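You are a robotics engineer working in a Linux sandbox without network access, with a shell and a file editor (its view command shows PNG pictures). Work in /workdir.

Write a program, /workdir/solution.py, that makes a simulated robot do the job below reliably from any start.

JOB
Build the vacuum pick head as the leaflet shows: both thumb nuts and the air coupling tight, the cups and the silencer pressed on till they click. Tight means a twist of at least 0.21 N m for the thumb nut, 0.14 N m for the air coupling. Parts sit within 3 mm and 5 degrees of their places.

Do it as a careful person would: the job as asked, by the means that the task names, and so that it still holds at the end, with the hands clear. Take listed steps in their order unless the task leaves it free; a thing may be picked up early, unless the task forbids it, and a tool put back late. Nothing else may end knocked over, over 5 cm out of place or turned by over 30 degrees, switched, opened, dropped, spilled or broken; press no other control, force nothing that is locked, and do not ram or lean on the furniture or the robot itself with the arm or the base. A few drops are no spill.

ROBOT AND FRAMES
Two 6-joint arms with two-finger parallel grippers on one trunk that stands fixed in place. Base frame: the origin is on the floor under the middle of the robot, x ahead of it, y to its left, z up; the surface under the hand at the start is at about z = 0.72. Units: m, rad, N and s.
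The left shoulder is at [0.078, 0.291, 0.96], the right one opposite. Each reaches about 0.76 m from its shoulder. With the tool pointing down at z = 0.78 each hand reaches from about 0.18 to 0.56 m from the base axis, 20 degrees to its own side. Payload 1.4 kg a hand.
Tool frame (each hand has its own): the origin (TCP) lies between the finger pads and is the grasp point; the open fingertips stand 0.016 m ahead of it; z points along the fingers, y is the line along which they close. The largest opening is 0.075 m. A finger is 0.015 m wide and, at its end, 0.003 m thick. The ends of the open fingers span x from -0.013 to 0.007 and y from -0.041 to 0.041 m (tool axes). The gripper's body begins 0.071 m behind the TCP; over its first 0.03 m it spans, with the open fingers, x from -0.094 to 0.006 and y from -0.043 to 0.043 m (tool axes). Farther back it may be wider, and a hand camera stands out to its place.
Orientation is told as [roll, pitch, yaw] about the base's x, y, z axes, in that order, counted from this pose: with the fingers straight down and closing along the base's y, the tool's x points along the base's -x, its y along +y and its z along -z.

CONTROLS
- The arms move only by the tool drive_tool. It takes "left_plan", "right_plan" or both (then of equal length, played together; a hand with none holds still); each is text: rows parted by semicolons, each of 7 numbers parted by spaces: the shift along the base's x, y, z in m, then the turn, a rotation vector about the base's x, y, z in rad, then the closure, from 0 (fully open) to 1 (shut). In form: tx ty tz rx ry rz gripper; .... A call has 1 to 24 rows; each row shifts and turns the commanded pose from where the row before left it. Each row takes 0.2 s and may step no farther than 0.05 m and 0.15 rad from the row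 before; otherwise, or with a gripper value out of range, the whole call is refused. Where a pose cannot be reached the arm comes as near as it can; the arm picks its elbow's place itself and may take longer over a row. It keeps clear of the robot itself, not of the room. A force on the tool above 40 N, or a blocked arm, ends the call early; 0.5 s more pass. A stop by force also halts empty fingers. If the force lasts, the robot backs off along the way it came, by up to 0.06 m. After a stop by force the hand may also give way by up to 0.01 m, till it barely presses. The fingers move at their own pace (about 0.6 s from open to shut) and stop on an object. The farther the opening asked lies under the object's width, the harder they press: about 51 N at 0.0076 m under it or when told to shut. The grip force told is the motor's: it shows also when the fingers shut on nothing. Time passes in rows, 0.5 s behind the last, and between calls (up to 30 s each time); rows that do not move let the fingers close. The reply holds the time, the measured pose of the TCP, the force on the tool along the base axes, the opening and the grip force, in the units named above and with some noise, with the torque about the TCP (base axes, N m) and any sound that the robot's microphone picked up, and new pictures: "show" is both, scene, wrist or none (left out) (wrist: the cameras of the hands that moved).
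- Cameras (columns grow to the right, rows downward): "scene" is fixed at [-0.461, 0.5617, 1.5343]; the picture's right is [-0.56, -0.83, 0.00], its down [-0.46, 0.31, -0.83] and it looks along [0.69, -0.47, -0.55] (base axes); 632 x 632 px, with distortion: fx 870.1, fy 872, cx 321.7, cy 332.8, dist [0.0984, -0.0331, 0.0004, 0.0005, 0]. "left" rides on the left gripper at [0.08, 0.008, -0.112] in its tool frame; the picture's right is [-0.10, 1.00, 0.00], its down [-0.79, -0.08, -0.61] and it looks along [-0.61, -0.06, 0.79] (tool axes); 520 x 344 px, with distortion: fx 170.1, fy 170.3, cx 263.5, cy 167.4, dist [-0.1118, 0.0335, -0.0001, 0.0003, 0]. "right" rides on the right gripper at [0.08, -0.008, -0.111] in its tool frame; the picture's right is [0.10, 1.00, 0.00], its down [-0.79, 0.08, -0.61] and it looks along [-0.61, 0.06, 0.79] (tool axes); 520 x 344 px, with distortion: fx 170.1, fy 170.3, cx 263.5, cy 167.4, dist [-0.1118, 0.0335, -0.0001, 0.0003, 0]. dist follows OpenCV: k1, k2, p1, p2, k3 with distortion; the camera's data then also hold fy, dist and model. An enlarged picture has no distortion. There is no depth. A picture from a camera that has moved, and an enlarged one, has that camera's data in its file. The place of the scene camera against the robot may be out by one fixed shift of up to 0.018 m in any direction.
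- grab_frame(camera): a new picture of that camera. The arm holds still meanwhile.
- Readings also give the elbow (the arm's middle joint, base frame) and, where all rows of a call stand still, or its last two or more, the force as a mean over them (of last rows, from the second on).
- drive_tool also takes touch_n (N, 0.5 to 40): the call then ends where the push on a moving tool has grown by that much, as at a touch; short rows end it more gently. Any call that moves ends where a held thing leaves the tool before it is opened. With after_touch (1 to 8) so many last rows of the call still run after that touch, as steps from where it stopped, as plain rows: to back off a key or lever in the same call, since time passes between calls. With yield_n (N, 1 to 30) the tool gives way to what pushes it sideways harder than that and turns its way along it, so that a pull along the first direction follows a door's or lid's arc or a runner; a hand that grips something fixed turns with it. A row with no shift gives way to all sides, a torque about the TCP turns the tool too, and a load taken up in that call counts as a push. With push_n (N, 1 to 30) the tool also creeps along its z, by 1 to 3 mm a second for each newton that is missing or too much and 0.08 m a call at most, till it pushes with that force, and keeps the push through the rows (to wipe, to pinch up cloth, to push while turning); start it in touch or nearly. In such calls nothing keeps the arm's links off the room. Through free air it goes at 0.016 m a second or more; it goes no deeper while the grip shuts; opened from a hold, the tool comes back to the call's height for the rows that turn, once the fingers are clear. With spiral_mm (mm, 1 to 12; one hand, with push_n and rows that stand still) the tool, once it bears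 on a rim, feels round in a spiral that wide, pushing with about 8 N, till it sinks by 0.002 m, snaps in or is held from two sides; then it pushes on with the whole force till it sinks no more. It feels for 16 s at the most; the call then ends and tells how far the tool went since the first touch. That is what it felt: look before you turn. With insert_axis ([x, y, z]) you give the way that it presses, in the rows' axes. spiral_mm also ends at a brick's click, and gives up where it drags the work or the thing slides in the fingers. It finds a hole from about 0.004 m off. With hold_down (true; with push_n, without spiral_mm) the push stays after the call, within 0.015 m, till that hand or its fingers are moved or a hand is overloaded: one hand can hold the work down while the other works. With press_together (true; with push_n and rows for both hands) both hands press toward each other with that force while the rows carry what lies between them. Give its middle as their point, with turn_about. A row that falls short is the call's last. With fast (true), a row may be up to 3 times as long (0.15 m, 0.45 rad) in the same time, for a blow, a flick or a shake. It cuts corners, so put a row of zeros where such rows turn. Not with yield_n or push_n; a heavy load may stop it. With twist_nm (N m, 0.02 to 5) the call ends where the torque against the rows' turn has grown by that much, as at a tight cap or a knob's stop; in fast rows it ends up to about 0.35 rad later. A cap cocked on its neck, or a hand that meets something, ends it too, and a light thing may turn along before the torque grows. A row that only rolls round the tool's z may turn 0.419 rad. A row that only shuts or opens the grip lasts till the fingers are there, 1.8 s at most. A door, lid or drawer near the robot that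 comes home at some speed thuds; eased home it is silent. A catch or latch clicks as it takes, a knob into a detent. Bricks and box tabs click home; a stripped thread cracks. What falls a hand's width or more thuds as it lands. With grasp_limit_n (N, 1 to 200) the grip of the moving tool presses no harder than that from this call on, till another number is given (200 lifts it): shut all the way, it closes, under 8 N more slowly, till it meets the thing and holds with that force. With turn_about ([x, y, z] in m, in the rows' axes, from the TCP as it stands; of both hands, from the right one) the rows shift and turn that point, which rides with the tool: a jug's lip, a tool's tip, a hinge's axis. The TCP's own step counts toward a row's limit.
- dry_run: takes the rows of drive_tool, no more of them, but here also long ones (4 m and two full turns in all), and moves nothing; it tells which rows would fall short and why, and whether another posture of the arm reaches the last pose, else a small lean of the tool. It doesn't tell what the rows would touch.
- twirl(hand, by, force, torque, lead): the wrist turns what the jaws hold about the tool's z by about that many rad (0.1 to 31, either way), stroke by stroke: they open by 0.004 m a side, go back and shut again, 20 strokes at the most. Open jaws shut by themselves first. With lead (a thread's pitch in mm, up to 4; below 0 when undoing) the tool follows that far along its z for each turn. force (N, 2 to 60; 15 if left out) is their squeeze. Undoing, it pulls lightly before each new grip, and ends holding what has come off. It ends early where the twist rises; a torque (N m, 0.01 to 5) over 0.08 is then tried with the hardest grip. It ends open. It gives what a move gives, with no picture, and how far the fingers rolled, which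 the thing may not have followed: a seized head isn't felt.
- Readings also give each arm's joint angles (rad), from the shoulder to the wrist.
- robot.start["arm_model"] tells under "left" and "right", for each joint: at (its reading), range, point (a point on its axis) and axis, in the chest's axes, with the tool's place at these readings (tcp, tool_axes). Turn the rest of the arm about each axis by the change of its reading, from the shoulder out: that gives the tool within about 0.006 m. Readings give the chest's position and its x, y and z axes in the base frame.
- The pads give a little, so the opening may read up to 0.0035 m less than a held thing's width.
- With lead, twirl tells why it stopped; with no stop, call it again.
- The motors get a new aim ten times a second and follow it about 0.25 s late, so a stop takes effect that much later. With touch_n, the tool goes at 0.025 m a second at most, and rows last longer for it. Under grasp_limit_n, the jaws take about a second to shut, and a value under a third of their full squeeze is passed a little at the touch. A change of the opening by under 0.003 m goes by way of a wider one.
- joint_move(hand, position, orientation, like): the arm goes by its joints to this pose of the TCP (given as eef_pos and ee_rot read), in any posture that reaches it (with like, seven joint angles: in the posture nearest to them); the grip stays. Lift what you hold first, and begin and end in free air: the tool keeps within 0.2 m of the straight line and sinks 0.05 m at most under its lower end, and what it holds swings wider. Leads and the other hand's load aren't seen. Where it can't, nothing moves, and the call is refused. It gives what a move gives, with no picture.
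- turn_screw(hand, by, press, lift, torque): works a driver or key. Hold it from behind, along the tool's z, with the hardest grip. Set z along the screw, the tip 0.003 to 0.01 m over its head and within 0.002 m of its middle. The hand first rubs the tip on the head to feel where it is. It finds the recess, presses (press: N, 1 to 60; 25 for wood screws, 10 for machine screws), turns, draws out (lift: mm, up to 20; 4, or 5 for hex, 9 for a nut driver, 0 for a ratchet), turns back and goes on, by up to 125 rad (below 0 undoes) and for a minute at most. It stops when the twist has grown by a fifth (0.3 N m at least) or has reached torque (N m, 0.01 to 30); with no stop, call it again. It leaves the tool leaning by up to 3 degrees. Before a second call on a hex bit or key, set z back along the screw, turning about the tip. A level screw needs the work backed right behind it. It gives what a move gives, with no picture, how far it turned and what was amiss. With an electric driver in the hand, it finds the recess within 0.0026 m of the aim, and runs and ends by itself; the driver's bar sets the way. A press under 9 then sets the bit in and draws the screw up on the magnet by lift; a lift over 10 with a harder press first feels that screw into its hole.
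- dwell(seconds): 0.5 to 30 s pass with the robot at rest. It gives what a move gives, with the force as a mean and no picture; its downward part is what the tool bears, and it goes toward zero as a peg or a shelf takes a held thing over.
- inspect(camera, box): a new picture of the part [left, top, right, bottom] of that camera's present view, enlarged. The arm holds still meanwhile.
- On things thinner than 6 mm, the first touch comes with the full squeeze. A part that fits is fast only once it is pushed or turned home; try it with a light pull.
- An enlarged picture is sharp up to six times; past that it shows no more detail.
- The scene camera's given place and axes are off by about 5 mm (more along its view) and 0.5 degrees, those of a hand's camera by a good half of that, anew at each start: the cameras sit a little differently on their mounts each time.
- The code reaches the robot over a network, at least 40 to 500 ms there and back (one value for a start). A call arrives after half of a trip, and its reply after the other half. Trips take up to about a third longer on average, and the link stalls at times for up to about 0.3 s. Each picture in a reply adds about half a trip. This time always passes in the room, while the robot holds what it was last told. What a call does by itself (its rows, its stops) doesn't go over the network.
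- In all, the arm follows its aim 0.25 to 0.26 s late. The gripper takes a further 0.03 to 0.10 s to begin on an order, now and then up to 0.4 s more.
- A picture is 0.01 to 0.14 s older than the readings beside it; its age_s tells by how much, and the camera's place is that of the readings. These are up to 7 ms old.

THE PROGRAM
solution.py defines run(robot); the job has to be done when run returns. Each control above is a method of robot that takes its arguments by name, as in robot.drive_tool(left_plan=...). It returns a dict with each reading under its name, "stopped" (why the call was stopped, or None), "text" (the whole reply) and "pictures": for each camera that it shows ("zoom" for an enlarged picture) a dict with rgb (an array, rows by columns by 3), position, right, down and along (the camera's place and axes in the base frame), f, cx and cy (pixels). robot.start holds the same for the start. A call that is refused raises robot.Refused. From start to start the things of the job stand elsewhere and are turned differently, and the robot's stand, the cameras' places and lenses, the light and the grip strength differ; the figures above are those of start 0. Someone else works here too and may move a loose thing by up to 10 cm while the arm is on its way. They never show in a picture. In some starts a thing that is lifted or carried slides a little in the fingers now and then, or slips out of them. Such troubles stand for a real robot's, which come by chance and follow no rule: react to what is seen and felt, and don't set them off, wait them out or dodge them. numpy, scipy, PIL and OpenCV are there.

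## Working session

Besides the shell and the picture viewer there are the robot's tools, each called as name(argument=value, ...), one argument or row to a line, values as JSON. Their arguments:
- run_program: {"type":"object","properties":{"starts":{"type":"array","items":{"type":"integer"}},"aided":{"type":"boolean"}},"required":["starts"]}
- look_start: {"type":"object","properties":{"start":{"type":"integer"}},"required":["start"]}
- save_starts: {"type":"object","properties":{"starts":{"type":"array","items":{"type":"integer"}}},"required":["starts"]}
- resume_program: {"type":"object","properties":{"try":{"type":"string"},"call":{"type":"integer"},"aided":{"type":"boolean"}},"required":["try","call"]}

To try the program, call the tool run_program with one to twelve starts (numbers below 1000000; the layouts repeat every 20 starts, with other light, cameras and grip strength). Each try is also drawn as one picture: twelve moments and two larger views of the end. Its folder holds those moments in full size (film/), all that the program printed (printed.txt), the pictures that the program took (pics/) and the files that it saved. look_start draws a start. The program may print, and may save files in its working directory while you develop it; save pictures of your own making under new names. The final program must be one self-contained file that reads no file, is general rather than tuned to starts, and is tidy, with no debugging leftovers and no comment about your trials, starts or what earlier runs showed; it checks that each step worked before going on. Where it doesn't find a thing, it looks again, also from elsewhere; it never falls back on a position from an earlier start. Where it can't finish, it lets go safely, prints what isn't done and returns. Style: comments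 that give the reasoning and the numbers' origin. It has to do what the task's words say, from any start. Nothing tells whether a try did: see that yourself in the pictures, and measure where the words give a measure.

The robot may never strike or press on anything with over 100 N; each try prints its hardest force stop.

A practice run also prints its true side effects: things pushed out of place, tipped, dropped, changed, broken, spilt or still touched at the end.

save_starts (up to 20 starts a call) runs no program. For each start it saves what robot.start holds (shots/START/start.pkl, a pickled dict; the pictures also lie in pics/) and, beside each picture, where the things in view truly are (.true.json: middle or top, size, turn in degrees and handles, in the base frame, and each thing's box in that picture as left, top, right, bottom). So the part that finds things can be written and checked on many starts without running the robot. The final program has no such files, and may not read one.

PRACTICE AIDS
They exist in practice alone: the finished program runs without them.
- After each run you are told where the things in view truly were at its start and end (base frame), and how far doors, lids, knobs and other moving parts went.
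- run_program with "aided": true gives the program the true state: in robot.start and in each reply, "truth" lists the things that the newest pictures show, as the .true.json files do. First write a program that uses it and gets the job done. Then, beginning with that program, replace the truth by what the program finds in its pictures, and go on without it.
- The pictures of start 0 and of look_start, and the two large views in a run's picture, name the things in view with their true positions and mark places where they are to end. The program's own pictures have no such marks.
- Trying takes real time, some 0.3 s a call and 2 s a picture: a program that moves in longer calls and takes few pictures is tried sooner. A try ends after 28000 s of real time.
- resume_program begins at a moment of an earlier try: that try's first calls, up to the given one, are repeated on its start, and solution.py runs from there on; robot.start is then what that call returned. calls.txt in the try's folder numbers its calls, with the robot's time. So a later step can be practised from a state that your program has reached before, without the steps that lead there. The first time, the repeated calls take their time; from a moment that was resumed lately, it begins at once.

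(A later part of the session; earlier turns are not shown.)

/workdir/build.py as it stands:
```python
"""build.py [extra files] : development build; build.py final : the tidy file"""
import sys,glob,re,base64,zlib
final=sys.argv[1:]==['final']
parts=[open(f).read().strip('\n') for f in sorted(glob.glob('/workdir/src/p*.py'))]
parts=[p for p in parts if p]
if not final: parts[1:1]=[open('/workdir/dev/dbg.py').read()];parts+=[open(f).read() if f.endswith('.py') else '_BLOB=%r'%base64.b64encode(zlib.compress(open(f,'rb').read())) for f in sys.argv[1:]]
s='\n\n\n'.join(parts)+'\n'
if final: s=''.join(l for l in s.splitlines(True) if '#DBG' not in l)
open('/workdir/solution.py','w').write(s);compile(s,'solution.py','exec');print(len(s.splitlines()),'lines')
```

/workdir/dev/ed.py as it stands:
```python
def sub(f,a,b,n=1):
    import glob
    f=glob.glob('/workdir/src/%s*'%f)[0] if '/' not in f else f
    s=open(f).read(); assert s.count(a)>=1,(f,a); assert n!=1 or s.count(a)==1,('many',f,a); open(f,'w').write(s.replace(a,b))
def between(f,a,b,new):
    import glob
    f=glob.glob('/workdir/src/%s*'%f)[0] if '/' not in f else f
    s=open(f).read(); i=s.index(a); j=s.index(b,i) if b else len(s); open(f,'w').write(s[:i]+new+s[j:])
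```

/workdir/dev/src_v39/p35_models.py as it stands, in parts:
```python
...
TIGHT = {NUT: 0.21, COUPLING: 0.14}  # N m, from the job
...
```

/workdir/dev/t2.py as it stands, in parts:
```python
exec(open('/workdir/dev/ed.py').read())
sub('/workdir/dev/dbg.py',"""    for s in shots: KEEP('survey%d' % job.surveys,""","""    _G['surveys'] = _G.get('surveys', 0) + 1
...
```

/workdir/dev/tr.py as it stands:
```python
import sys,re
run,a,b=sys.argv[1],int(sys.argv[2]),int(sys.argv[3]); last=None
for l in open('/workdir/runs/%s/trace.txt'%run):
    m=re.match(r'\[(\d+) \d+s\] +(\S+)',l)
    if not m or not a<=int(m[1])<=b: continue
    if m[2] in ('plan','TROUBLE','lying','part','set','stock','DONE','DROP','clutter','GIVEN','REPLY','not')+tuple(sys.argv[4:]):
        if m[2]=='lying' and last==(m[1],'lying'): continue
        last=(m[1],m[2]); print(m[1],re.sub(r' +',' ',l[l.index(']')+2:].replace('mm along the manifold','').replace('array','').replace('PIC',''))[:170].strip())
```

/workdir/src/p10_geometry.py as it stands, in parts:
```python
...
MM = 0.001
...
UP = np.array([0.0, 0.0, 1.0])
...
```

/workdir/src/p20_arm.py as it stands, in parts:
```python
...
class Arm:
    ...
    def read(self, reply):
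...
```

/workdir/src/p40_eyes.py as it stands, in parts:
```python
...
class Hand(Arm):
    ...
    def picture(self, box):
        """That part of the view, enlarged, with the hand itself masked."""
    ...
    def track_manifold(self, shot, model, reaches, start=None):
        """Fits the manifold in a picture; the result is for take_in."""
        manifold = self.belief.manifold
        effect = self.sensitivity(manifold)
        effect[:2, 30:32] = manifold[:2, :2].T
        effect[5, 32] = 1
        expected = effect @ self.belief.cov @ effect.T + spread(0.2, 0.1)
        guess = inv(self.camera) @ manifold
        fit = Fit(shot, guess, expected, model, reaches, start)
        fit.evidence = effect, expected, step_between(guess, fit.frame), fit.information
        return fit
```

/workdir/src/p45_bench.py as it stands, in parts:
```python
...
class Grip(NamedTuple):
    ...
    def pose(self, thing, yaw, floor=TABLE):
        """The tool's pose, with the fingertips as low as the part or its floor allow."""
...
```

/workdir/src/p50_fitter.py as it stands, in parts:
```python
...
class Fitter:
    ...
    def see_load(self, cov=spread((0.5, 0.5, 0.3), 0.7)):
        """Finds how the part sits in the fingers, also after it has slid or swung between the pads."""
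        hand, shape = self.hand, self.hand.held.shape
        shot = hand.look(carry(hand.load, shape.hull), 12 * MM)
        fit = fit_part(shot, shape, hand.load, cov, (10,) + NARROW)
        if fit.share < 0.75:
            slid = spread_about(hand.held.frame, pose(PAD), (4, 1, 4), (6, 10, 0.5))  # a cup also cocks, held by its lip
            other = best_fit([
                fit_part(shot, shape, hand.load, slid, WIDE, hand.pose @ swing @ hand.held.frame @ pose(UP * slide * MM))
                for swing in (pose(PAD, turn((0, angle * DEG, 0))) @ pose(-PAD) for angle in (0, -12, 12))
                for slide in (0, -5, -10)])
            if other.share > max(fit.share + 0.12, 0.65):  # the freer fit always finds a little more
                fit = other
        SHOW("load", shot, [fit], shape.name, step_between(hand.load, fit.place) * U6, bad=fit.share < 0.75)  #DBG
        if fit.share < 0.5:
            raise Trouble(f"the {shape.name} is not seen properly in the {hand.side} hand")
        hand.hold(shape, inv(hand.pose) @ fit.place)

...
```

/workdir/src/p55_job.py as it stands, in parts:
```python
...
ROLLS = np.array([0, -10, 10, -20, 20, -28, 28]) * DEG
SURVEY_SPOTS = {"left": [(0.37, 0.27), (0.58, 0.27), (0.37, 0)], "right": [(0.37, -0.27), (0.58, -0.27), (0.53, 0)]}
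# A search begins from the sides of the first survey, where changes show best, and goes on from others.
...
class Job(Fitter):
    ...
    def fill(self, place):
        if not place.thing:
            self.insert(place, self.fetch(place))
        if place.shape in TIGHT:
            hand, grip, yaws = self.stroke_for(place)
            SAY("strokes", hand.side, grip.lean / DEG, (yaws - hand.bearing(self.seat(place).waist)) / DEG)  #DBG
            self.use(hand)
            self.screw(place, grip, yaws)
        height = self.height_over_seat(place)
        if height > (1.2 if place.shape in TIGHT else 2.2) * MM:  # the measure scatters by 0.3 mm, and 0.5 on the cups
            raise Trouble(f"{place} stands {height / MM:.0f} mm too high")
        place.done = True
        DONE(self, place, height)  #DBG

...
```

View /workdir/view/o.jpg

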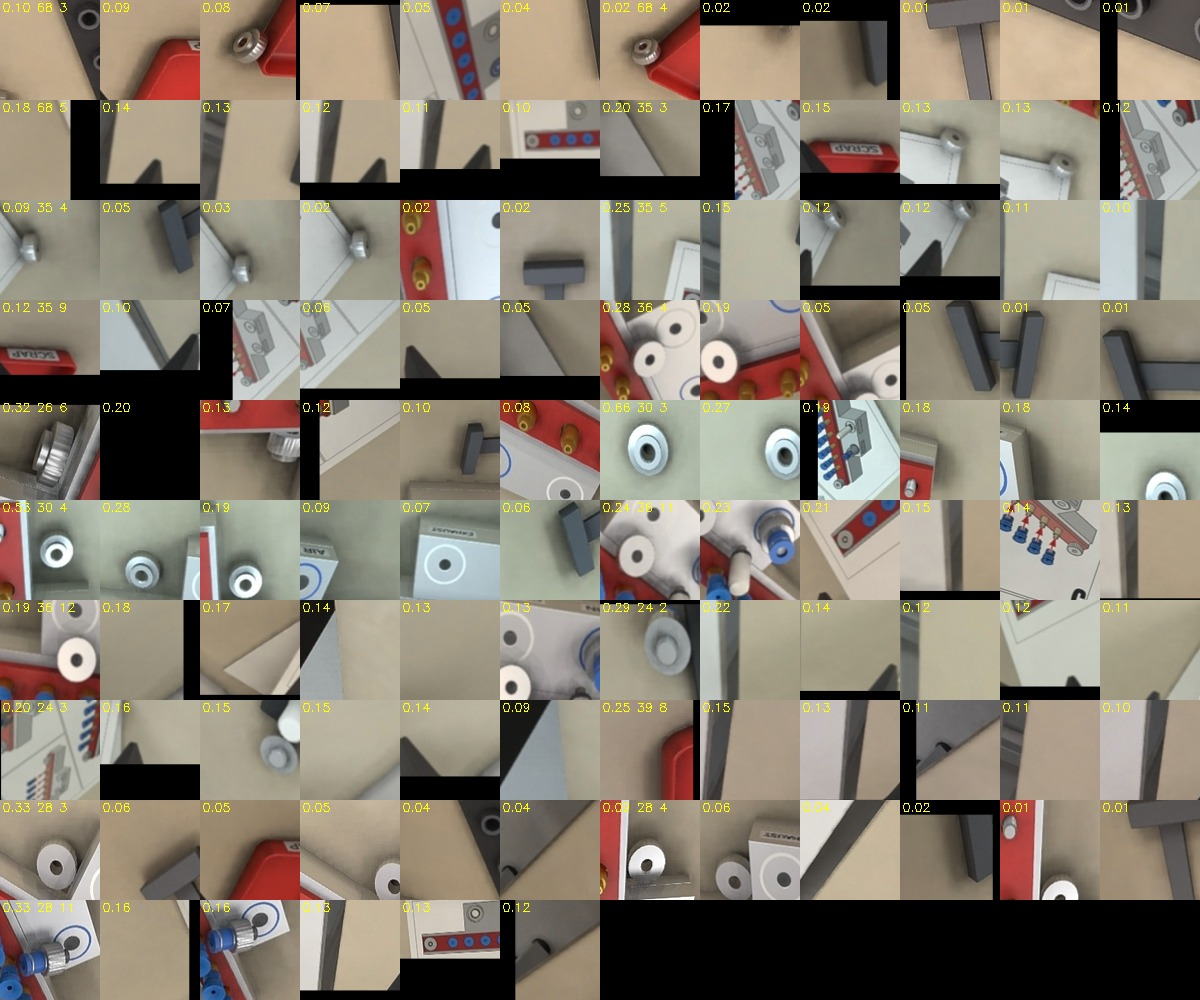

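```bash
cd /workdir; cat > dev/t3.py <<'EOF'
exec(open('/workdir/dev/ed.py').read())
sub('p55','''SURVEY_SPOTS = {"left": [(0.37, 0.27), (0.58, 0.27), (0.37, 0)], "right": [(0.37, -0.27), (0.58, -0.27), (0.53, 0)]}''',
'''SURVEY_SPOTS = {"left": [(0.48, 0.43), (0.58, 0.27), (0.37, 0.27), (0.37, 0)],
                "right": [(0.37, -0.27), (0.58, -0.27), (0.53, 0)]}''')
sub('p55','(1.2 if place.shape in TIGHT else 2.2)','(1.5 if place.shape in TIGHT else 2.2)')
sub('p40','''"""Fits the manifold in a picture; the result is for take_in."""''','''"""Fits the manifold in a picture. The fit's evidence is what the belief's update takes."""''')
EOF
python3 dev/t3.py; python3 build.py; python3 dev/tr.py 043_start64 0 10000 | grep -n -B6 -A6 "TROUBLE" | cut -c1-220 | head -70
```

```text
2409 lines
13-199 DONE the stem at -16 -0.17 []
14-199 plan the stem at -48 left 1.40 [0.466 0.188 0.768] [0. 0. 1.] -15.53 lean 16.00 14.00 36.00 roll 0.00
15-202 part 101/0.87 stem [-3.8 -0.8 0.2 0.2 0.1 -0. ]
16-226 DONE the stem at -48 -0.10 []
17-226 plan the stem at -80 left 1.29 [0.492 0.232 0.768] [0. 0. 1.] -8.96 lean 0.00 14.00 36.00 roll 0.00
18-229 part 87/0.88 stem [-3.7 -2.5 -0.7 0.2 -0. 0. ]
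19:237 TROUBLE the stem is not seen properly in the left hand
20:246 TROUBLE the stem is not seen properly in the left hand
21-259 set down [-0.7 0.3 1.4 0. 0.2 -0.1]
22-262 plan the stem at -80 left 1.12 [0.299 0.3 0.756] [0. 0. 1.] -39.92 lean 8.00 14.00 36.00 roll 0.00
23-265 part 121/0.97 stem [ 0. -0.2 1. 0.7 0.2 0. ]
24-290 DONE the stem at -80 0.26 []
25-290 plan the keeper at +0 right 1.40 [ 0.328 -0.058 0.74 ] [0. 0. 1.] 88.00 lean 0.00 14.00 4.00 roll 0.00
26-294 part 265/0.95 keeper [-0.4 4. 1.9 0.3 -0.1 -0.3]
```

```bash
cd /workdir; ls runs/043_start64 | head -30; grep -n "^\[23[0-9]\|^\[24[0-9]\|^\[25[0-9]" runs/043_start64/trace.txt | cut -c1-200; python3 - <<'EOF'
import cv2,glob,numpy as np
fs=sorted(glob.glob('/workdir/runs/043_start64/v02[3-5]*_load.jpg'))
ims=[cv2.resize(cv2.imread(f),None,fx=.6,fy=.6) for f in fs]
cv2.imwrite('/workdir/view/o.jpg',np.hstack(ims[:2]))
EOF
```

```text
calls.txt
film
film.png
kept.pkl
log.pkl
pics
printed.txt
solution.py
trace.txt
v0099_load.jpg
v0133_load.jpg
v0157_load.jpg
v0160_load.jpg
v0237_load.jpg
v0246_load.jpg
79:[232 319s] grip [-0.5 -0.8 -0.9]
80:[237 324s] load 20/0.32 stem [ 0.741 -0.22   0.161  0.313 -0.255  0.002] PIC
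81:[237 324s] TROUBLE the stem is not seen properly in the left hand
82:[243 332s] man 704/0.96 0.03 [-1.3 -0.9  0.6 -0.  -0.1 -0. ] 
83:[246 338s] load 16/0.25 stem [ 0.66  -0.102  0.105  0.046  0.06   0.   ] PIC
84:[246 338s] TROUBLE the stem is not seen properly in the left hand
85:[252 346s] man 679/0.97 0.03 [-1.3 -0.4  1.1 -0.  -0.2 -0.1] 
86:[255 353s] load 72/0.82 stem [  0.4  -0.2 -23.9   0.   -0.6   0. ] 
87:[259 358s] set down [-0.7  0.3  1.4  0.   0.2 -0.1]
```

View /workdir/view/o.jpg

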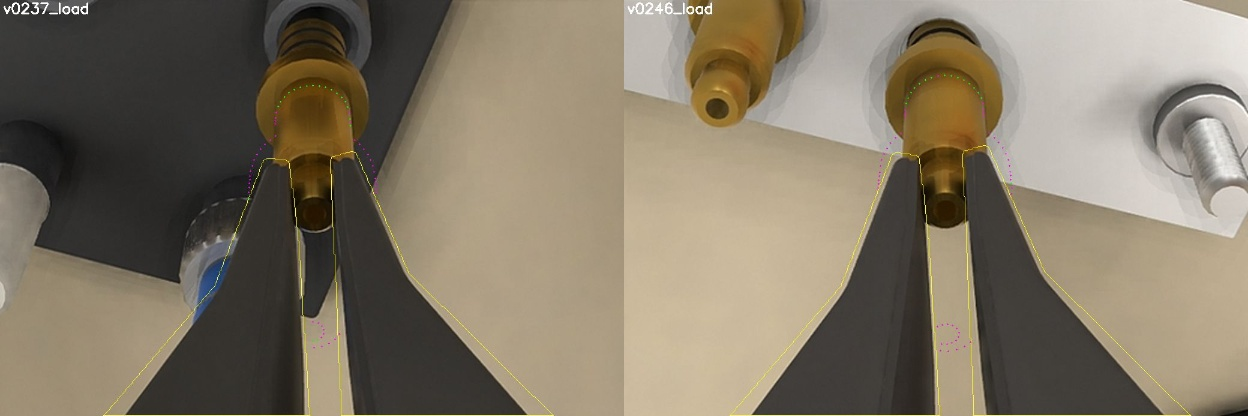

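```bash
cd /workdir; cat > dev/t4.py <<'EOF'
exec(open('/workdir/dev/ed.py').read())
sub('p50','''hand.held.frame @ pose(UP * slide * MM))''','''hand.held.frame @ pose(-UP * slide))''')
sub('p50','''                for slide in (0, -5, -10)])''','''                for slide in np.arange(0, shape.length / 2 + 2.9 * MM, 5 * MM)])''')
EOF
python3 dev/t4.py; python3 build.py; cp -r src dev/src_v40
```

```text
2409 lines
```

run_program(
  starts=[72,73,74,75,76,77,78,79,89,91,88,86],
)

```text
start 72: the program ran to its end; ended at 1779 s after 985 calls; force stops 0; side effects: none; picture: runs/044_start72/film.png
truly, at the start (base frame, m): vacuum manifold middle [0.58, 0.037, 0.749], turned -101.0 degrees; brass stem middle [0.399, 0.354, 0.759], turned -100.0 degrees; brass stem middle [0.378, 0.319, 0.759], turned -40.0 degrees; brass stem middle [0.448, 0.345, 0.759], turned -100.0 degrees; brass stem middle [0.439, 0.295, 0.759], turned -100.0 degrees; brass stem middle [0.497, 0.336, 0.759], turned -100.0 degrees; brass stem middle [0.488, 0.286, 0.759], turned -100.0 degrees; keeper plate middle [0.42, -0.003, 0.74], turned -82.0 degrees; suction cup middle [0.401, -0.214, 0.744], turned -68.0 degrees; suction cup middle [0.373, -0.243, 0.744], turned -120.0 degrees; suction cup middle [0.441, -0.224, 0.744], turned -120.0 degrees; suction cup middle [0.416, -0.268, 0.744], turned -120.0 degrees; suction cup middle [0.484, -0.249, 0.744], turned -120.0 degrees; suction cup middle [0.459, -0.293, 0.744], turned -120.0 degrees; thumb nut middle [0.528, -0.274, 0.739], turned -120.0 degrees; thumb nut middle [0.503, -0.318, 0.739], turned -120.0 degrees
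truly, at the end (base frame, m): vacuum manifold middle [0.544, 0.037, 0.749], turned -103.0 degrees; brass stem middle [0.558, -0.016, 0.761], turned -142.0 degrees; brass stem middle [0.551, -0.047, 0.761], turned -79.0 degrees; brass stem middle [0.572, 0.047, 0.761], turned -133.0 degrees; brass stem middle [0.565, 0.015, 0.761], turned -129.0 degrees; brass stem middle [0.586, 0.109, 0.761], turned -125.0 degrees; brass stem middle [0.579, 0.078, 0.761], turned -123.0 degrees; keeper plate middle [0.569, 0.03, 0.762], turned -103.0 degrees; suction cup middle [0.586, 0.109, 0.792], turned -31.0 degrees; suction cup middle [0.579, 0.077, 0.793], turned -166.0 degrees; suction cup middle [0.565, 0.015, 0.792], turned -99.0 degrees; suction cup middle [0.572, 0.047, 0.792], turned -91.0 degrees; suction cup middle [0.551, -0.047, 0.792], turned -99.0 degrees; suction cup middle [0.558, -0.016, 0.792], turned -91.0 degrees; thumb nut middle [0.541, -0.092, 0.773], turned -138.0 degrees; thumb nut middle [0.597, 0.154, 0.773], turned -81.0 degrees
The pick head is built.

start 73: the program ran to its end; ended at 1599 s after 885 calls; force stops 0; side effects: none; picture: runs/044_start73/film.png
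truly, at the start (base frame, m): vacuum manifold middle [0.478, 0.029, 0.749], turned 86.0 degrees; brass stem middle [0.352, 0.302, 0.759], turned -59.0 degrees; brass stem middle [0.378, 0.259, 0.759], turned -59.0 degrees; brass stem middle [0.395, 0.328, 0.759], turned -59.0 degrees; brass stem middle [0.42, 0.285, 0.759], turned -59.0 degrees; brass stem middle [0.437, 0.354, 0.759], turned -59.0 degrees; brass stem middle [0.47, 0.325, 0.759], turned -36.0 degrees; keeper plate middle [0.288, 0.002, 0.74], turned -86.0 degrees; suction cup middle [0.381, -0.188, 0.744], turned -106.0 degrees; suction cup middle [0.367, -0.236, 0.744], turned -106.0 degrees; suction cup middle [0.441, -0.226, 0.741], turned -131.0 degrees; suction cup middle [0.415, -0.25, 0.744], turned -106.0 degrees; suction cup middle [0.477, -0.215, 0.744], turned -106.0 degrees; suction cup middle [0.463, -0.263, 0.744], turned -106.0 degrees; thumb nut middle [0.525, -0.229, 0.739], turned -106.0 degrees; thumb nut middle [0.512, -0.277, 0.739], turned -106.0 degrees
truly, at the end (base frame, m): vacuum manifold middle [0.476, 0.03, 0.749], turned 85.0 degrees; brass stem middle [0.443, -0.048, 0.761], turned -103.0 degrees; brass stem middle [0.445, -0.016, 0.761], turned 10.0 degrees; brass stem middle [0.449, 0.016, 0.761], turned -101.0 degrees; brass stem middle [0.452, 0.048, 0.761], turned -51.0 degrees; brass stem middle [0.455, 0.08, 0.761], turned -98.0 degrees; brass stem middle [0.458, 0.112, 0.761], turned -76.0 degrees; keeper plate middle [0.451, 0.033, 0.762], turned -96.0 degrees; suction cup middle [0.455, 0.08, 0.792], turned -71.0 degrees; suction cup middle [0.458, 0.112, 0.792], turned -71.0 degrees; suction cup middle [0.443, -0.048, 0.792], turned 25.0 degrees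; suction cup middle [0.452, 0.048, 0.792], turned -62.0 degrees; suction cup middle [0.445, -0.016, 0.792], turned -170.0 degrees; suction cup middle [0.449, 0.016, 0.792], turned -172.0 degrees; thumb nut middle [0.438, -0.093, 0.773], turned -75.0 degrees; thumb nut middle [0.462, 0.157, 0.773], turned -97.0 degrees
The pick head is built.

start 74: the program ran to its end; ended at 1708 s after 866 calls; force stops 0; side effects: none; picture: runs/044_start74/film.png
truly, at the start (base frame, m): vacuum manifold middle [0.503, -0.056, 0.749], turned 98.0 degrees; brass stem middle [0.476, 0.29, 0.759], turned -118.0 degrees; brass stem middle [0.521, 0.191, 0.759], turned -18.0 degrees; brass stem middle [0.53, 0.252, 0.759], turned 11.0 degrees; brass stem middle [0.497, 0.222, 0.759], turned -118.0 degrees; brass stem middle [0.557, 0.217, 0.759], turned 93.0 degrees; brass stem middle [0.549, 0.176, 0.759], turned 62.0 degrees; keeper plate middle [0.372, 0.016, 0.74], turned -94.0 degrees; suction cup middle [0.447, -0.256, 0.744], turned -102.0 degrees; suction cup middle [0.437, -0.305, 0.744], turned -102.0 degrees; suction cup middle [0.496, -0.267, 0.744], turned -102.0 degrees; suction cup middle [0.486, -0.316, 0.744], turned -102.0 degrees; suction cup middle [0.545, -0.277, 0.744], turned -102.0 degrees; suction cup middle [0.534, -0.326, 0.744], turned -102.0 degrees; thumb nut middle [0.594, -0.287, 0.739], turned -102.0 degrees; thumb nut middle [0.583, -0.336, 0.739], turned -102.0 degrees
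truly, at the end (base frame, m): vacuum manifold middle [0.503, -0.055, 0.749], turned 97.0 degrees; brass stem middle [0.487, -0.137, 0.761], turned -165.0 degrees; brass stem middle [0.476, -0.042, 0.761], turned -37.0 degrees; brass stem middle [0.48, -0.074, 0.761], turned -28.0 degrees; brass stem middle [0.483, -0.106, 0.761], turned -154.0 degrees; brass stem middle [0.471, -0.01, 0.761], turned 74.0 degrees; brass stem middle [0.468, 0.021, 0.761], turned 39.0 degrees; keeper plate middle [0.477, -0.057, 0.762], turned -84.0 degrees; suction cup middle [0.471, -0.01, 0.792], turned -142.0 degrees; suction cup middle [0.468, 0.021, 0.792], turned -61.0 degrees; suction cup middle [0.48, -0.074, 0.792], turned -147.0 degrees; suction cup middle [0.476, -0.042, 0.792], turned -138.0 degrees; suction cup middle [0.487, -0.137, 0.792], turned -92.0 degrees; suction cup middle [0.483, -0.106, 0.792], turned -133.0 degrees; thumb nut middle [0.492, -0.183, 0.773], turned -126.0 degrees; thumb nut middle [0.463, 0.067, 0.773], turned -93.0 degrees
The pick head is built.

start 75: the program ran to its end; ended at 1700 s after 949 calls; force stops 0; side effects: none; picture: runs/044_start75/film.png
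truly, at the start (base frame, m): vacuum manifold middle [0.488, -0.062, 0.749], turned -94.0 degrees; brass stem middle [0.43, 0.246, 0.759], turned -105.0 degrees; brass stem middle [0.417, 0.198, 0.759], turned -105.0 degrees; brass stem middle [0.478, 0.233, 0.759], turned -105.0 degrees; brass stem middle [0.465, 0.185, 0.759], turned -105.0 degrees; brass stem middle [0.526, 0.22, 0.759], turned -105.0 degrees; brass stem middle [0.513, 0.171, 0.759], turned -105.0 degrees; keeper plate middle [0.363, -0.042, 0.74], turned -88.0 degrees; suction cup middle [0.389, -0.281, 0.744], turned -96.0 degrees; suction cup middle [0.384, -0.33, 0.744], turned -96.0 degrees; suction cup middle [0.439, -0.286, 0.744], turned -96.0 degrees; suction cup middle [0.434, -0.335, 0.744], turned -96.0 degrees; suction cup middle [0.489, -0.291, 0.744], turned -96.0 degrees; suction cup middle [0.483, -0.341, 0.744], turned -96.0 degrees; thumb nut middle [0.538, -0.296, 0.739], turned -96.0 degrees; thumb nut middle [0.533, -0.346, 0.739], turned -96.0 degrees
truly, at the end (base frame, m): vacuum manifold middle [0.488, -0.062, 0.749], turned -95.0 degrees; brass stem middle [0.507, -0.143, 0.761], turned -144.0 degrees; brass stem middle [0.51, -0.111, 0.761], turned -134.0 degrees; brass stem middle [0.512, -0.079, 0.761], turned -142.0 degrees; brass stem middle [0.515, -0.048, 0.761], turned -128.0 degrees; brass stem middle [0.52, 0.016, 0.761], turned -129.0 degrees; brass stem middle [0.518, -0.016, 0.761], turned -125.0 degrees; keeper plate middle [0.513, -0.064, 0.762], turned -95.0 degrees; suction cup middle [0.518, -0.016, 0.792], turned -47.0 degrees; suction cup middle [0.52, 0.016, 0.792], turned -55.0 degrees; suction cup middle [0.512, -0.079, 0.792], turned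 -171.0 degrees; suction cup middle [0.515, -0.048, 0.792], turned -30.0 degrees; suction cup middle [0.507, -0.143, 0.792], turned -17.0 degrees; suction cup middle [0.51, -0.111, 0.792], turned -157.0 degrees; thumb nut middle [0.503, -0.189, 0.773], turned -122.0 degrees; thumb nut middle [0.524, 0.062, 0.773], turned -90.0 degrees
The pick head is built.

start 76: the program ran to its end; ended at 1544 s after 881 calls; force stops 0; side effects: none; picture: runs/044_start76/film.png
truly, at the start (base frame, m): vacuum manifold middle [0.466, 0.006, 0.749], turned -76.0 degrees; brass stem middle [0.372, 0.268, 0.759], turned -92.0 degrees; brass stem middle [0.37, 0.218, 0.759], turned -92.0 degrees; brass stem middle [0.422, 0.266, 0.759], turned -92.0 degrees; brass stem middle [0.42, 0.216, 0.759], turned -92.0 degrees; brass stem middle [0.472, 0.264, 0.759], turned -92.0 degrees; brass stem middle [0.47, 0.214, 0.759], turned -92.0 degrees; keeper plate middle [0.275, -0.032, 0.74], turned -101.0 degrees; suction cup middle [0.368, -0.271, 0.744], turned -77.0 degrees; suction cup middle [0.38, -0.319, 0.744], turned -77.0 degrees; suction cup middle [0.417, -0.259, 0.744], turned -77.0 degrees; suction cup middle [0.428, -0.308, 0.744], turned -77.0 degrees; suction cup middle [0.466, -0.248, 0.744], turned -77.0 degrees; suction cup middle [0.477, -0.296, 0.744], turned -77.0 degrees; thumb nut middle [0.514, -0.236, 0.739], turned -77.0 degrees; thumb nut middle [0.526, -0.285, 0.739], turned -77.0 degrees
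truly, at the end (base frame, m): vacuum manifold middle [0.466, 0.006, 0.749], turned -76.0 degrees; brass stem middle [0.511, -0.065, 0.761], turned -126.0 degrees; brass stem middle [0.503, -0.034, 0.761], turned -116.0 degrees; brass stem middle [0.495, -0.003, 0.761], turned -113.0 degrees; brass stem middle [0.488, 0.028, 0.761], turned -103.0 degrees; brass stem middle [0.48, 0.059, 0.761], turned -68.0 degrees; brass stem middle [0.472, 0.09, 0.761], turned -98.0 degrees; keeper plate middle [0.492, 0.012, 0.762], turned -76.0 degrees; suction cup middle [0.472, 0.09, 0.792], turned -38.0 degrees; suction cup middle [0.48, 0.059, 0.792], turned -12.0 degrees; suction cup middle [0.488, 0.028, 0.792], turned -15.0 degrees; suction cup middle [0.495, -0.003, 0.792], turned -10.0 degrees; suction cup middle [0.503, -0.034, 0.792], turned -62.0 degrees; suction cup middle [0.511, -0.065, 0.792], turned -149.0 degrees; thumb nut middle [0.461, 0.135, 0.773], turned -75.0 degrees; thumb nut middle [0.522, -0.11, 0.773], turned -92.0 degrees
The pick head is built.

start 77: the program ran to its end; ended at 1680 s after 913 calls; force stops 0; side effects: none; picture: runs/044_start77/film.png
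truly, at the start (base frame, m): vacuum manifold middle [0.508, -0.034, 0.749], turned 94.0 degrees; brass stem middle [0.362, 0.368, 0.759], turned -122.0 degrees; brass stem middle [0.335, 0.325, 0.759], turned -122.0 degrees; brass stem middle [0.404, 0.341, 0.759], turned -122.0 degrees; brass stem middle [0.378, 0.299, 0.759], turned -122.0 degrees; brass stem middle [0.447, 0.314, 0.759], turned -122.0 degrees; brass stem middle [0.42, 0.272, 0.759], turned -122.0 degrees; keeper plate middle [0.382, -0.078, 0.74], turned -74.0 degrees; suction cup middle [0.404, -0.261, 0.744], turned -90.0 degrees; suction cup middle [0.404, -0.311, 0.744], turned -90.0 degrees; suction cup middle [0.454, -0.261, 0.744], turned -90.0 degrees; suction cup middle [0.454, -0.311, 0.744], turned -90.0 degrees; suction cup middle [0.504, -0.261, 0.744], turned -90.0 degrees; suction cup middle [0.504, -0.311, 0.744], turned -90.0 degrees; thumb nut middle [0.554, -0.262, 0.739], turned -90.0 degrees; thumb nut middle [0.554, -0.312, 0.739], turned -90.0 degrees
truly, at the end (base frame, m): vacuum manifold middle [0.492, -0.033, 0.749], turned 94.0 degrees; brass stem middle [0.469, -0.083, 0.761], turned -178.0 degrees; brass stem middle [0.472, -0.115, 0.761], turned -174.0 degrees; brass stem middle [0.465, -0.019, 0.761], turned -168.0 degrees; brass stem middle [0.467, -0.051, 0.761], turned -163.0 degrees; brass stem middle [0.459, 0.045, 0.761], turned -158.0 degrees; brass stem middle [0.461, 0.013, 0.761], turned -51.0 degrees; keeper plate middle [0.466, -0.035, 0.762], turned -86.0 degrees; suction cup middle [0.461, 0.013, 0.792], turned -29.0 degrees; suction cup middle [0.459, 0.045, 0.792], turned -47.0 degrees; suction cup middle [0.467, -0.051, 0.792], turned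 -4.0 degrees; suction cup middle [0.465, -0.019, 0.792], turned -154.0 degrees; suction cup middle [0.472, -0.115, 0.792], turned -141.0 degrees; suction cup middle [0.469, -0.083, 0.792], turned -130.0 degrees; thumb nut middle [0.476, -0.16, 0.773], turned -113.0 degrees; thumb nut middle [0.456, 0.091, 0.773], turned -83.0 degrees
The pick head is built.

start 78: the program ran to its end; ended at 1467 s after 848 calls; force stops 0; side effects: none; picture: runs/044_start78/film.png
truly, at the start (base frame, m): vacuum manifold middle [0.471, 0.092, 0.749], turned -107.0 degrees; brass stem middle [0.311, 0.349, 0.759], turned -86.0 degrees; brass stem middle [0.314, 0.299, 0.759], turned -86.0 degrees; brass stem middle [0.361, 0.353, 0.759], turned -86.0 degrees; brass stem middle [0.364, 0.303, 0.759], turned -86.0 degrees; brass stem middle [0.411, 0.356, 0.759], turned -86.0 degrees; brass stem middle [0.414, 0.306, 0.759], turned -86.0 degrees; keeper plate middle [0.31, 0.1, 0.74], turned -85.0 degrees; suction cup middle [0.313, -0.188, 0.744], turned -88.0 degrees; suction cup middle [0.314, -0.238, 0.744], turned -88.0 degrees; suction cup middle [0.371, -0.179, 0.744], turned 91.0 degrees; suction cup middle [0.364, -0.236, 0.744], turned -88.0 degrees; suction cup middle [0.413, -0.185, 0.744], turned -88.0 degrees; suction cup middle [0.414, -0.235, 0.744], turned -88.0 degrees; thumb nut middle [0.462, -0.183, 0.739], turned -88.0 degrees; thumb nut middle [0.464, -0.233, 0.739], turned -88.0 degrees
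truly, at the end (base frame, m): vacuum manifold middle [0.472, 0.093, 0.749], turned -107.0 degrees; brass stem middle [0.483, 0.04, 0.761], turned -131.0 degrees; brass stem middle [0.474, 0.009, 0.761], turned 148.0 degrees; brass stem middle [0.501, 0.102, 0.761], turned -122.0 degrees; brass stem middle [0.492, 0.071, 0.761], turned -116.0 degrees; brass stem middle [0.52, 0.163, 0.761], turned -114.0 degrees; brass stem middle [0.511, 0.132, 0.761], turned -108.0 degrees; keeper plate middle [0.497, 0.087, 0.762], turned -107.0 degrees; suction cup middle [0.52, 0.163, 0.792], turned -41.0 degrees; suction cup middle [0.492, 0.071, 0.792], turned -89.0 degrees; suction cup middle [0.501, 0.102, 0.792], turned 113.0 degrees; suction cup middle [0.511, 0.132, 0.792], turned -55.0 degrees; suction cup middle [0.474, 0.009, 0.792], turned -58.0 degrees; suction cup middle [0.483, 0.04, 0.792], turned -59.0 degrees; thumb nut middle [0.533, 0.207, 0.773], turned -76.0 degrees; thumb nut middle [0.461, -0.035, 0.773], turned -101.0 degrees
The pick head is built.

start 79: the program ran to its end; ended at 2083 s after 1158 calls; force stops 0; side effects: none; picture: runs/044_start79/film.png
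truly, at the start (base frame, m): vacuum manifold middle [0.522, 0.06, 0.749], turned -91.0 degrees; brass stem middle [0.445, 0.307, 0.759], turned -87.0 degrees; brass stem middle [0.447, 0.257, 0.759], turned -87.0 degrees; brass stem middle [0.494, 0.31, 0.759], turned -87.0 degrees; brass stem middle [0.463, 0.151, 0.729], turned -105.0 degrees; brass stem middle [0.544, 0.313, 0.759], turned -87.0 degrees; brass stem middle [0.547, 0.263, 0.759], turned -87.0 degrees; keeper plate middle [0.36, 0.109, 0.74], turned -98.0 degrees; suction cup middle [0.329, -0.213, 0.744], turned -114.0 degrees; suction cup middle [0.308, -0.259, 0.744], turned -114.0 degrees; suction cup middle [0.374, -0.233, 0.744], turned -114.0 degrees; suction cup middle [0.354, -0.279, 0.744], turned -114.0 degrees; suction cup middle [0.42, -0.253, 0.744], turned -114.0 degrees; suction cup middle [0.394, -0.285, 0.744], turned -153.0 degrees; thumb nut middle [0.466, -0.274, 0.739], turned -114.0 degrees; thumb nut middle [0.445, -0.319, 0.739], turned -114.0 degrees
truly, at the end (base frame, m): vacuum manifold middle [0.521, 0.061, 0.749], turned -92.0 degrees; brass stem middle [0.543, -0.02, 0.761], turned -123.0 degrees; brass stem middle [0.544, 0.012, 0.761], turned -112.0 degrees; brass stem middle [0.546, 0.044, 0.761], turned -117.0 degrees; brass stem middle [0.549, 0.14, 0.761], turned -24.0 degrees; brass stem middle [0.547, 0.076, 0.761], turned -115.0 degrees; brass stem middle [0.548, 0.108, 0.761], turned -105.0 degrees; keeper plate middle [0.547, 0.06, 0.762], turned -92.0 degrees; suction cup middle [0.549, 0.14, 0.792], turned -69.0 degrees; suction cup middle [0.544, 0.012, 0.792], turned -110.0 degrees; suction cup middle [0.548, 0.108, 0.792], turned -86.0 degrees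; suction cup middle [0.547, 0.076, 0.792], turned -79.0 degrees; suction cup middle [0.546, 0.044, 0.792], turned -75.0 degrees; suction cup middle [0.543, -0.02, 0.792], turned -94.0 degrees; thumb nut middle [0.542, -0.066, 0.773], turned -129.0 degrees; thumb nut middle [0.551, 0.186, 0.773], turned -57.0 degrees
Not yet: the silencer at +32 mm along the manifold is not seen there.
The pick head is built.

start 89: the program ran to its end; ended at 1910 s after 911 calls; force stops 0; side effects: none; picture: runs/044_start89/film.png
truly, at the start (base frame, m): vacuum manifold middle [0.526, -0.011, 0.749], turned -71.0 degrees; brass stem middle [0.533, 0.27, 0.759], turned -88.0 degrees; brass stem middle [0.535, 0.221, 0.759], turned -88.0 degrees; brass stem middle [0.583, 0.273, 0.759], turned -88.0 degrees; brass stem middle [0.585, 0.223, 0.759], turned -88.0 degrees; brass stem middle [0.633, 0.275, 0.759], turned -88.0 degrees; brass stem middle [0.635, 0.225, 0.759], turned -88.0 degrees; keeper plate middle [0.376, 0.063, 0.74], turned -78.0 degrees; suction cup middle [0.373, -0.295, 0.744], turned -83.0 degrees; suction cup middle [0.379, -0.345, 0.744], turned -83.0 degrees; suction cup middle [0.423, -0.289, 0.744], turned -83.0 degrees; suction cup middle [0.429, -0.339, 0.744], turned -83.0 degrees; suction cup middle [0.473, -0.283, 0.744], turned -83.0 degrees; suction cup middle [0.479, -0.333, 0.744], turned -83.0 degrees; thumb nut middle [0.522, -0.277, 0.739], turned -83.0 degrees; thumb nut middle [0.528, -0.327, 0.739], turned -83.0 degrees
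truly, at the end (base frame, m): vacuum manifold middle [0.507, -0.009, 0.749], turned -74.0 degrees; brass stem middle [0.554, -0.079, 0.761], turned -123.0 degrees; brass stem middle [0.545, -0.048, 0.761], turned -116.0 degrees; brass stem middle [0.536, -0.017, 0.761], turned -120.0 degrees; brass stem middle [0.527, 0.014, 0.761], turned -114.0 degrees; brass stem middle [0.519, 0.045, 0.761], turned -118.0 degrees; brass stem middle [0.51, 0.075, 0.761], turned -108.0 degrees; keeper plate middle [0.532, -0.002, 0.762], turned -75.0 degrees; suction cup middle [0.51, 0.075, 0.792], turned -43.0 degrees; suction cup middle [0.519, 0.045, 0.792], turned -18.0 degrees; suction cup middle [0.527, 0.014, 0.792], turned -60.0 degrees; suction cup middle [0.536, -0.017, 0.792], turned -56.0 degrees; suction cup middle [0.545, -0.048, 0.792], turned -58.0 degrees; suction cup middle [0.553, -0.079, 0.792], turned -54.0 degrees; thumb nut middle [0.498, 0.119, 0.773], turned -81.0 degrees; thumb nut middle [0.566, -0.124, 0.773], turned -100.0 degrees
The pick head is built.

start 91: the program ran to its end; ended at 1964 s after 1088 calls; force stops 0; side effects: none; picture: runs/044_start91/film.png
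truly, at the start (base frame, m): vacuum manifold middle [0.583, 0.031, 0.749], turned 111.0 degrees; brass stem middle [0.454, 0.363, 0.759], turned -120.0 degrees; brass stem middle [0.428, 0.32, 0.759], turned -120.0 degrees; brass stem middle [0.497, 0.338, 0.759], turned -120.0 degrees; brass stem middle [0.472, 0.295, 0.759], turned -120.0 degrees; brass stem middle [0.54, 0.313, 0.759], turned -120.0 degrees; brass stem middle [0.495, 0.265, 0.759], turned -106.0 degrees; keeper plate middle [0.425, 0.023, 0.74], turned -89.0 degrees; suction cup middle [0.519, -0.27, 0.744], turned -73.0 degrees; suction cup middle [0.533, -0.318, 0.744], turned -73.0 degrees; suction cup middle [0.567, -0.256, 0.744], turned -73.0 degrees; suction cup middle [0.581, -0.304, 0.744], turned -73.0 degrees; suction cup middle [0.615, -0.241, 0.744], turned -73.0 degrees; suction cup middle [0.629, -0.289, 0.744], turned -73.0 degrees; thumb nut middle [0.663, -0.227, 0.739], turned -73.0 degrees; thumb nut middle [0.677, -0.275, 0.739], turned -73.0 degrees
truly, at the end (base frame, m): vacuum manifold middle [0.551, 0.019, 0.749], turned 94.0 degrees; brass stem middle [0.528, -0.031, 0.761], turned -166.0 degrees; brass stem middle [0.53, -0.063, 0.761], turned -162.0 degrees; brass stem middle [0.522, 0.065, 0.761], turned -154.0 degrees; brass stem middle [0.526, 0.001, 0.761], turned -144.0 degrees; brass stem middle [0.52, 0.097, 0.761], turned -147.0 degrees; brass stem middle [0.524, 0.033, 0.761], turned -132.0 degrees; keeper plate middle [0.525, 0.017, 0.762], turned -86.0 degrees; suction cup middle [0.52, 0.097, 0.792], turned -35.0 degrees; suction cup middle [0.522, 0.065, 0.792], turned -22.0 degrees; suction cup middle [0.524, 0.033, 0.792], turned -31.0 degrees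; suction cup middle [0.526, 0.001, 0.792], turned -10.0 degrees; suction cup middle [0.528, -0.031, 0.792], turned -19.0 degrees; suction cup middle [0.53, -0.063, 0.792], turned -17.0 degrees; thumb nut middle [0.517, 0.143, 0.773], turned -72.0 degrees; thumb nut middle [0.534, -0.109, 0.773], turned -92.0 degrees
The pick head is built.

start 88: the program ran to its end; ended at 1525 s after 907 calls; force stops 0; side effects: none; picture: runs/044_start88/film.png
truly, at the start (base frame, m): vacuum manifold middle [0.47, 0.012, 0.749], turned -98.0 degrees; brass stem middle [0.345, 0.288, 0.759], turned -161.0 degrees; brass stem middle [0.381, 0.242, 0.759], turned -70.0 degrees; brass stem middle [0.398, 0.284, 0.759], turned -149.0 degrees; brass stem middle [0.428, 0.26, 0.759], turned -70.0 degrees; brass stem middle [0.457, 0.324, 0.759], turned -70.0 degrees; brass stem middle [0.475, 0.277, 0.759], turned -70.0 degrees; keeper plate middle [0.325, 0.029, 0.74], turned -84.0 degrees; suction cup middle [0.416, -0.241, 0.744], turned -91.0 degrees; suction cup middle [0.414, -0.291, 0.744], turned -91.0 degrees; suction cup middle [0.465, -0.242, 0.744], turned -91.0 degrees; suction cup middle [0.464, -0.292, 0.744], turned -91.0 degrees; suction cup middle [0.515, -0.243, 0.744], turned -91.0 degrees; suction cup middle [0.514, -0.293, 0.744], turned -91.0 degrees; thumb nut middle [0.565, -0.244, 0.739], turned -91.0 degrees; thumb nut middle [0.564, -0.294, 0.739], turned -91.0 degrees
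truly, at the end (base frame, m): vacuum manifold middle [0.47, 0.012, 0.749], turned -98.0 degrees; brass stem middle [0.484, -0.071, 0.761], turned 159.0 degrees; brass stem middle [0.489, -0.039, 0.761], turned -98.0 degrees; brass stem middle [0.493, -0.008, 0.761], turned 177.0 degrees; brass stem middle [0.498, 0.024, 0.761], turned -96.0 degrees; brass stem middle [0.502, 0.056, 0.761], turned -3.0 degrees; brass stem middle [0.507, 0.087, 0.761], turned -93.0 degrees; keeper plate middle [0.495, 0.008, 0.762], turned -98.0 degrees; suction cup middle [0.502, 0.056, 0.792], turned -51.0 degrees; suction cup middle [0.507, 0.087, 0.792], turned -51.0 degrees; suction cup middle [0.493, -0.008, 0.792], turned -45.0 degrees; suction cup middle [0.498, 0.024, 0.792], turned -45.0 degrees; suction cup middle [0.484, -0.071, 0.792], turned -20.0 degrees; suction cup middle [0.489, -0.039, 0.792], turned -150.0 degrees; thumb nut middle [0.478, -0.116, 0.773], turned -113.0 degrees; thumb nut middle [0.513, 0.133, 0.773], turned -85.0 degrees
The pick head is built.

start 86: the program ran to its end; ended at 1995 s after 985 calls; force stops 0; side effects: none; picture: runs/044_start86/film.png
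truly, at the start (base frame, m): vacuum manifold middle [0.516, -0.057, 0.749], turned 85.0 degrees; brass stem middle [0.366, 0.24, 0.759], turned -108.0 degrees; brass stem middle [0.351, 0.192, 0.759], turned -108.0 degrees; brass stem middle [0.414, 0.224, 0.759], turned -108.0 degrees; brass stem middle [0.449, 0.189, 0.74], turned -75.0 degrees; brass stem middle [0.461, 0.209, 0.759], turned -108.0 degrees; brass stem middle [0.446, 0.161, 0.759], turned -108.0 degrees; keeper plate middle [0.416, -0.042, 0.74], turned -89.0 degrees; suction cup middle [0.43, -0.273, 0.744], turned -92.0 degrees; suction cup middle [0.429, -0.323, 0.744], turned -92.0 degrees; suction cup middle [0.48, -0.274, 0.744], turned -92.0 degrees; suction cup middle [0.479, -0.324, 0.744], turned -92.0 degrees; suction cup middle [0.53, -0.276, 0.744], turned -92.0 degrees; suction cup middle [0.529, -0.326, 0.744], turned -92.0 degrees; thumb nut middle [0.58, -0.277, 0.739], turned -92.0 degrees; thumb nut middle [0.579, -0.327, 0.739], turned -92.0 degrees
truly, at the end (base frame, m): vacuum manifold middle [0.516, -0.056, 0.749], turned 84.0 degrees; brass stem middle [0.482, -0.133, 0.761], turned -144.0 degrees; brass stem middle [0.485, -0.101, 0.761], turned -131.0 degrees; brass stem middle [0.488, -0.069, 0.761], turned -139.0 degrees; brass stem middle [0.497, 0.026, 0.761], turned -65.0 degrees; brass stem middle [0.494, -0.006, 0.761], turned -133.0 degrees; brass stem middle [0.491, -0.037, 0.761], turned -128.0 degrees; keeper plate middle [0.49, -0.054, 0.762], turned -96.0 degrees; suction cup middle [0.494, -0.006, 0.792], turned -41.0 degrees; suction cup middle [0.497, 0.026, 0.792], turned -50.0 degrees; suction cup middle [0.488, -0.069, 0.792], turned -6.0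 degrees; suction cup middle [0.491, -0.037, 0.792], turned -136.0 degrees; suction cup middle [0.482, -0.133, 0.792], turned -12.0 degrees; suction cup middle [0.485, -0.101, 0.792], turned -2.0 degrees; thumb nut middle [0.502, 0.072, 0.773], turned -90.0 degrees; thumb nut middle [0.478, -0.179, 0.773], turned 151.0 degrees
The pick head is built.
```

```bash
cd /workdir; cat dev/tight.py | head -40; python3 dev/tight.py 044 | cut -c1-200; grep -n -B14 -A22 "TROUBLE" runs/044_start79/trace.txt | cut -c1-210; ls runs/044_start79 | grep jpg
```

```text
import sys,glob,re
for d in sorted(glob.glob('/workdir/runs/%s_start*'%sys.argv[1])):
    L=open(d+'/trace.txt').read().split('\n'); tw=[]; out=[]; man=[]
    for l in L:
        m=re.match(r'\[\d+ \d+s\] tighten (-?[\d.]+)',l)
        if m: tw.append(m.group(1)[1:] if m.group(1)[0]=='0' else m.group(1))
        m=re.match(r'.*DONE the (\w+) at .* manifold (-?[\d.]+) (.*)',l)
        if m and m.group(1) in('nut','coupling'): out.append('%s h%s n%d [%s]'%(m.group(1)[0],m.group(2),len(tw),' '.join(tw[-5:]))); tw=[]
    print(d[-2:],' | '.join(out))
72 n h0.07 n18 [.38 .21 .43 .31 .40] | n h0.40 n31 [.14 .32 .37 .40 .40] | c h-0.17 n15 [.26 .34 .34 .37 .41]
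73 n h-0.65 n14 [.40 .32 .35 .41 .43] | n h0.78 n35 [.26 .29 .30 .30 .47] | c h-0.40 n21 [.14 .27 .28 .33 .34]
74 n h0.56 n16 [.32 .39 .27 .43 .47] | n h0.66 n35 [.39 .40 .41 .44 .40] | c h-0.22 n17 [.22 .29 .34 .39 .55]
75 n h0.36 n16 [.41 .25 .39 .42 .46] | n h0.39 n36 [.31 .39 .32 .38 .59] | c h-0.13 n56 [.24 .20 .21 .42 .57]
76 n h0.97 n15 [.38 .45 .36 .43 .47] | n h0.46 n30 [.38 .39 .32 .39 .46] | c h-0.04 n18 [.18 .18 .09 .20 .53]
77 n h0.58 n21 [.39 .44 .32 .41 .43] | n h0.61 n31 [.24 .28 .34 .36 .42] | c h-0.86 n18 [.31 .30 .29 .36 .41]
78 n h-0.43 n13 [.39 .24 .38 .38 .44] | n h0.63 n35 [.28 .34 .32 .38 .45] | c h-0.18 n16 [.20 .31 .45 .32 .48]
79 n h0.77 n14 [.08 .36 .25 .31 .54] | n h0.45 n29 [.30 .31 .38 .39 .43] | c h-0.09 n21 [.27 .22 .27 .51 .50]
86 n h0.45 n12 [.39 .42 .35 .41 .49] | n h0.78 n28 [.51 .30 .38 .43 .37] | c h-1.13 n15 [.23 .23 .33 .30 .31]
88 n h0.43 n12 [.43 .29 .42 .40 .44] | n h0.58 n35 [.33 .36 .38 .34 .44] | c h0.08 n17 [.23 .29 .41 .28 .41]
89 n h0.24 n17 [.47 .22 .44 .44 .44] | n h0.09 n35 [.33 .37 .41 .47 .61] | c h0.06 n19 [.53 .21 .27 .36 .45]
91 n h0.60 n14 [.40 .32 .37 .42 .43] | n h0.51 n36 [.38 .41 .33 .39 .46] | c h-0.17 n18 [.27 .40 .30 .32 .42]
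424-[997 1797s] part 112/0.81 silencer [ 0.532 -0.009 -0.214  0.864  0.507  0.717] PIC
425-[1000 1801s] grip [ 0.269 -0.511 -0.475]
426-[1005 1806s] load 48/0.87 silencer [-0.2  0.1 -0.1  0.1  1.8  0. ] 
427-[1008 1812s] load 55/1.00 silencer [-14.6  -2.2 -28.1  -0.8  10.9   0.8] 
428-[1009 1812s] man 555/0.87 0.00 [ 0.6 -0.8  1.1  0.5 -0.1 -0.2] 
429-[1013 1816s] load 54/1.00 silencer [-0.019 -0.041 -0.148 -0.029  0.088 -0.   ] 
430-[1014 1816s] man 570/0.91 0.00 [-0.134 -0.026  0.897  0.212 -0.199 -0.142] 
431-[1019 1822s] in 0 (0.0 0.0 0.0|0.0) (0.5 -0.0 6.2|-0.2) (0.6 -0.1 -1.3|-0.2) (-3.5 0.3 -8.2|-0.0)
432-[1021 1824s] pressed 4 [-10.9  -1.4 -18.3  -1.1   2.8   0.1] 
433-[1022 1826s] pressed 8 [-11.9  -2.8 -20.9  -1.9   3.    0.1] 
434-[1023 1828s] pressed 14 [-12.8  -3.2 -22.9  -2.2   3.1   0.1] 
435-[1024 1830s] pressed 22 [-14.3  -4.6 -25.4  -2.9   3.3   0.2] 
436-[1029 1836s] man 583/0.89 0.00 [ 0.762 -0.27   0.387  0.166 -0.124 -0.161] 
437-[1029 1836s] seat 21/0.34 silencer [ 0.1 -0.1 -2.4  0.7  1.   0. ] PIC
438:[1029 1836s] TROUBLE the silencer at +32 mm along the manifold is not seen there
439-[1036 1845s] man 1073/0.88 0.03 [-0.9  1.8 -0.5 -0.1 -0.1 -0.1] 
440-[1039 1851s] man 864/0.92 0.00 [ 0.147  0.242  0.516 -0.356  0.172  0.076] 
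441-[1039 1851s] seat 27/0.23 silencer [ 0.1 -0.1  4.4 -0.1  0.2  0. ] PIC
442-[1092 1930s] lying 52/0.45 silencer 0.29 [0.489 0.046 0.761] [-0.715 -0.662  0.225] ['silencer'] PIC
443-[1092 1930s] lying 94/0.55 silencer 0.29 [0.489 0.046 0.761] [-0.715 -0.662  0.225] ['silencer'] PIC
444-[1092 1930s] lying 69/0.55 silencer 0.29 [0.489 0.046 0.761] [-0.715 -0.662  0.225] ['silencer'] PIC
445-[1092 1930s] clutter 0.48 [0.494 0.058 0.   ]
446-[1101 1975s] lying 141/0.83 silencer 0.71 [0.495 0.051 0.76 ] [ 0.661  0.748 -0.06 ] ['silencer'] PIC
447-[1101 1975s] lying 137/0.81 silencer 0.71 [0.495 0.051 0.76 ] [ 0.661  0.748 -0.06 ] ['silencer'] PIC
448-[1101 1975s] lying 128/0.80 silencer 0.71 [0.495 0.051 0.76 ] [ 0.661  0.748 -0.06 ] ['silencer'] PIC
449-[1101 1975s] stock stem:0 keeper:0 nut:0 cup:0 coupling:0 silencer:1 least 1.00 lying [('silencer', array([0.49, 0.05, 0.76]), array([ 0.66,  0.75, -0.06]))]
450-[1101 1975s] plan the silencer at +32 mm along the manifold left 22.52 [0.495 0.051 0.76 ] [ 0.661  0.748 -0.06 ] -131.47 lean 0.00 14.00 36.00 roll 0.00
451-[1105 2013s] part 141/0.84 silencer [-0.1 -1.  -0.6 -0.1 -0.2  0.4] PIC
452-[1109 2017s] grip [ 0.2 -1.   0.5]
453-[1115 2023s] load 61/0.84 silencer [-0.254  0.086 -0.86   0.435 -0.235 -0.   ] 
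454-[1119 2031s] load 66/0.92 silencer [ 0.257 -0.039  0.192 -0.07   0.253 -0.   ] 
455-[1123 2036s] set down [-1.3  0.4 -1.2 -0.1  0.5  0.3]
456-[1126 2039s] plan the silencer at +32 mm along the manifold left 11.58 [0.343 0.414 0.728] [-0.9 -0.4  0. ] 22.07 lean 40.00 14.00 36.00 roll 0.00
457-[1129 2044s] part 124/0.86 silencer [-0.459 -0.086  0.405  0.118 -0.291 -0.125] PIC
458-[1129 2044s]    upended 0.60
459-[1132 2048s] grip [ 0.794  0.329 -0.563]
460-[1137 2052s] load 36/0.67 silencer [-0.3 -0.6 -0.  -0.8  1.1  0. ] PIC
v0107_lying.jpg
v0110_lying.jpg
v0121_load.jpg
v0252_part.jpg
v0284_load.jpg
v0372_man.jpg
v0382_man.jpg
v0833_load.jpg
v0942_part.jpg
v0963_part.jpg
v0971_load.jpg
v0985_part.jpg
v0994_lying.jpg
v0997_part.jpg
v1029_seat.jpg
v1039_seat.jpg
v1092_lying.jpg
v1101_lying.jpg
v1105_part.jpg
v1129_part.jpg
v1137_load.jpg
v1141_load.jpg
```

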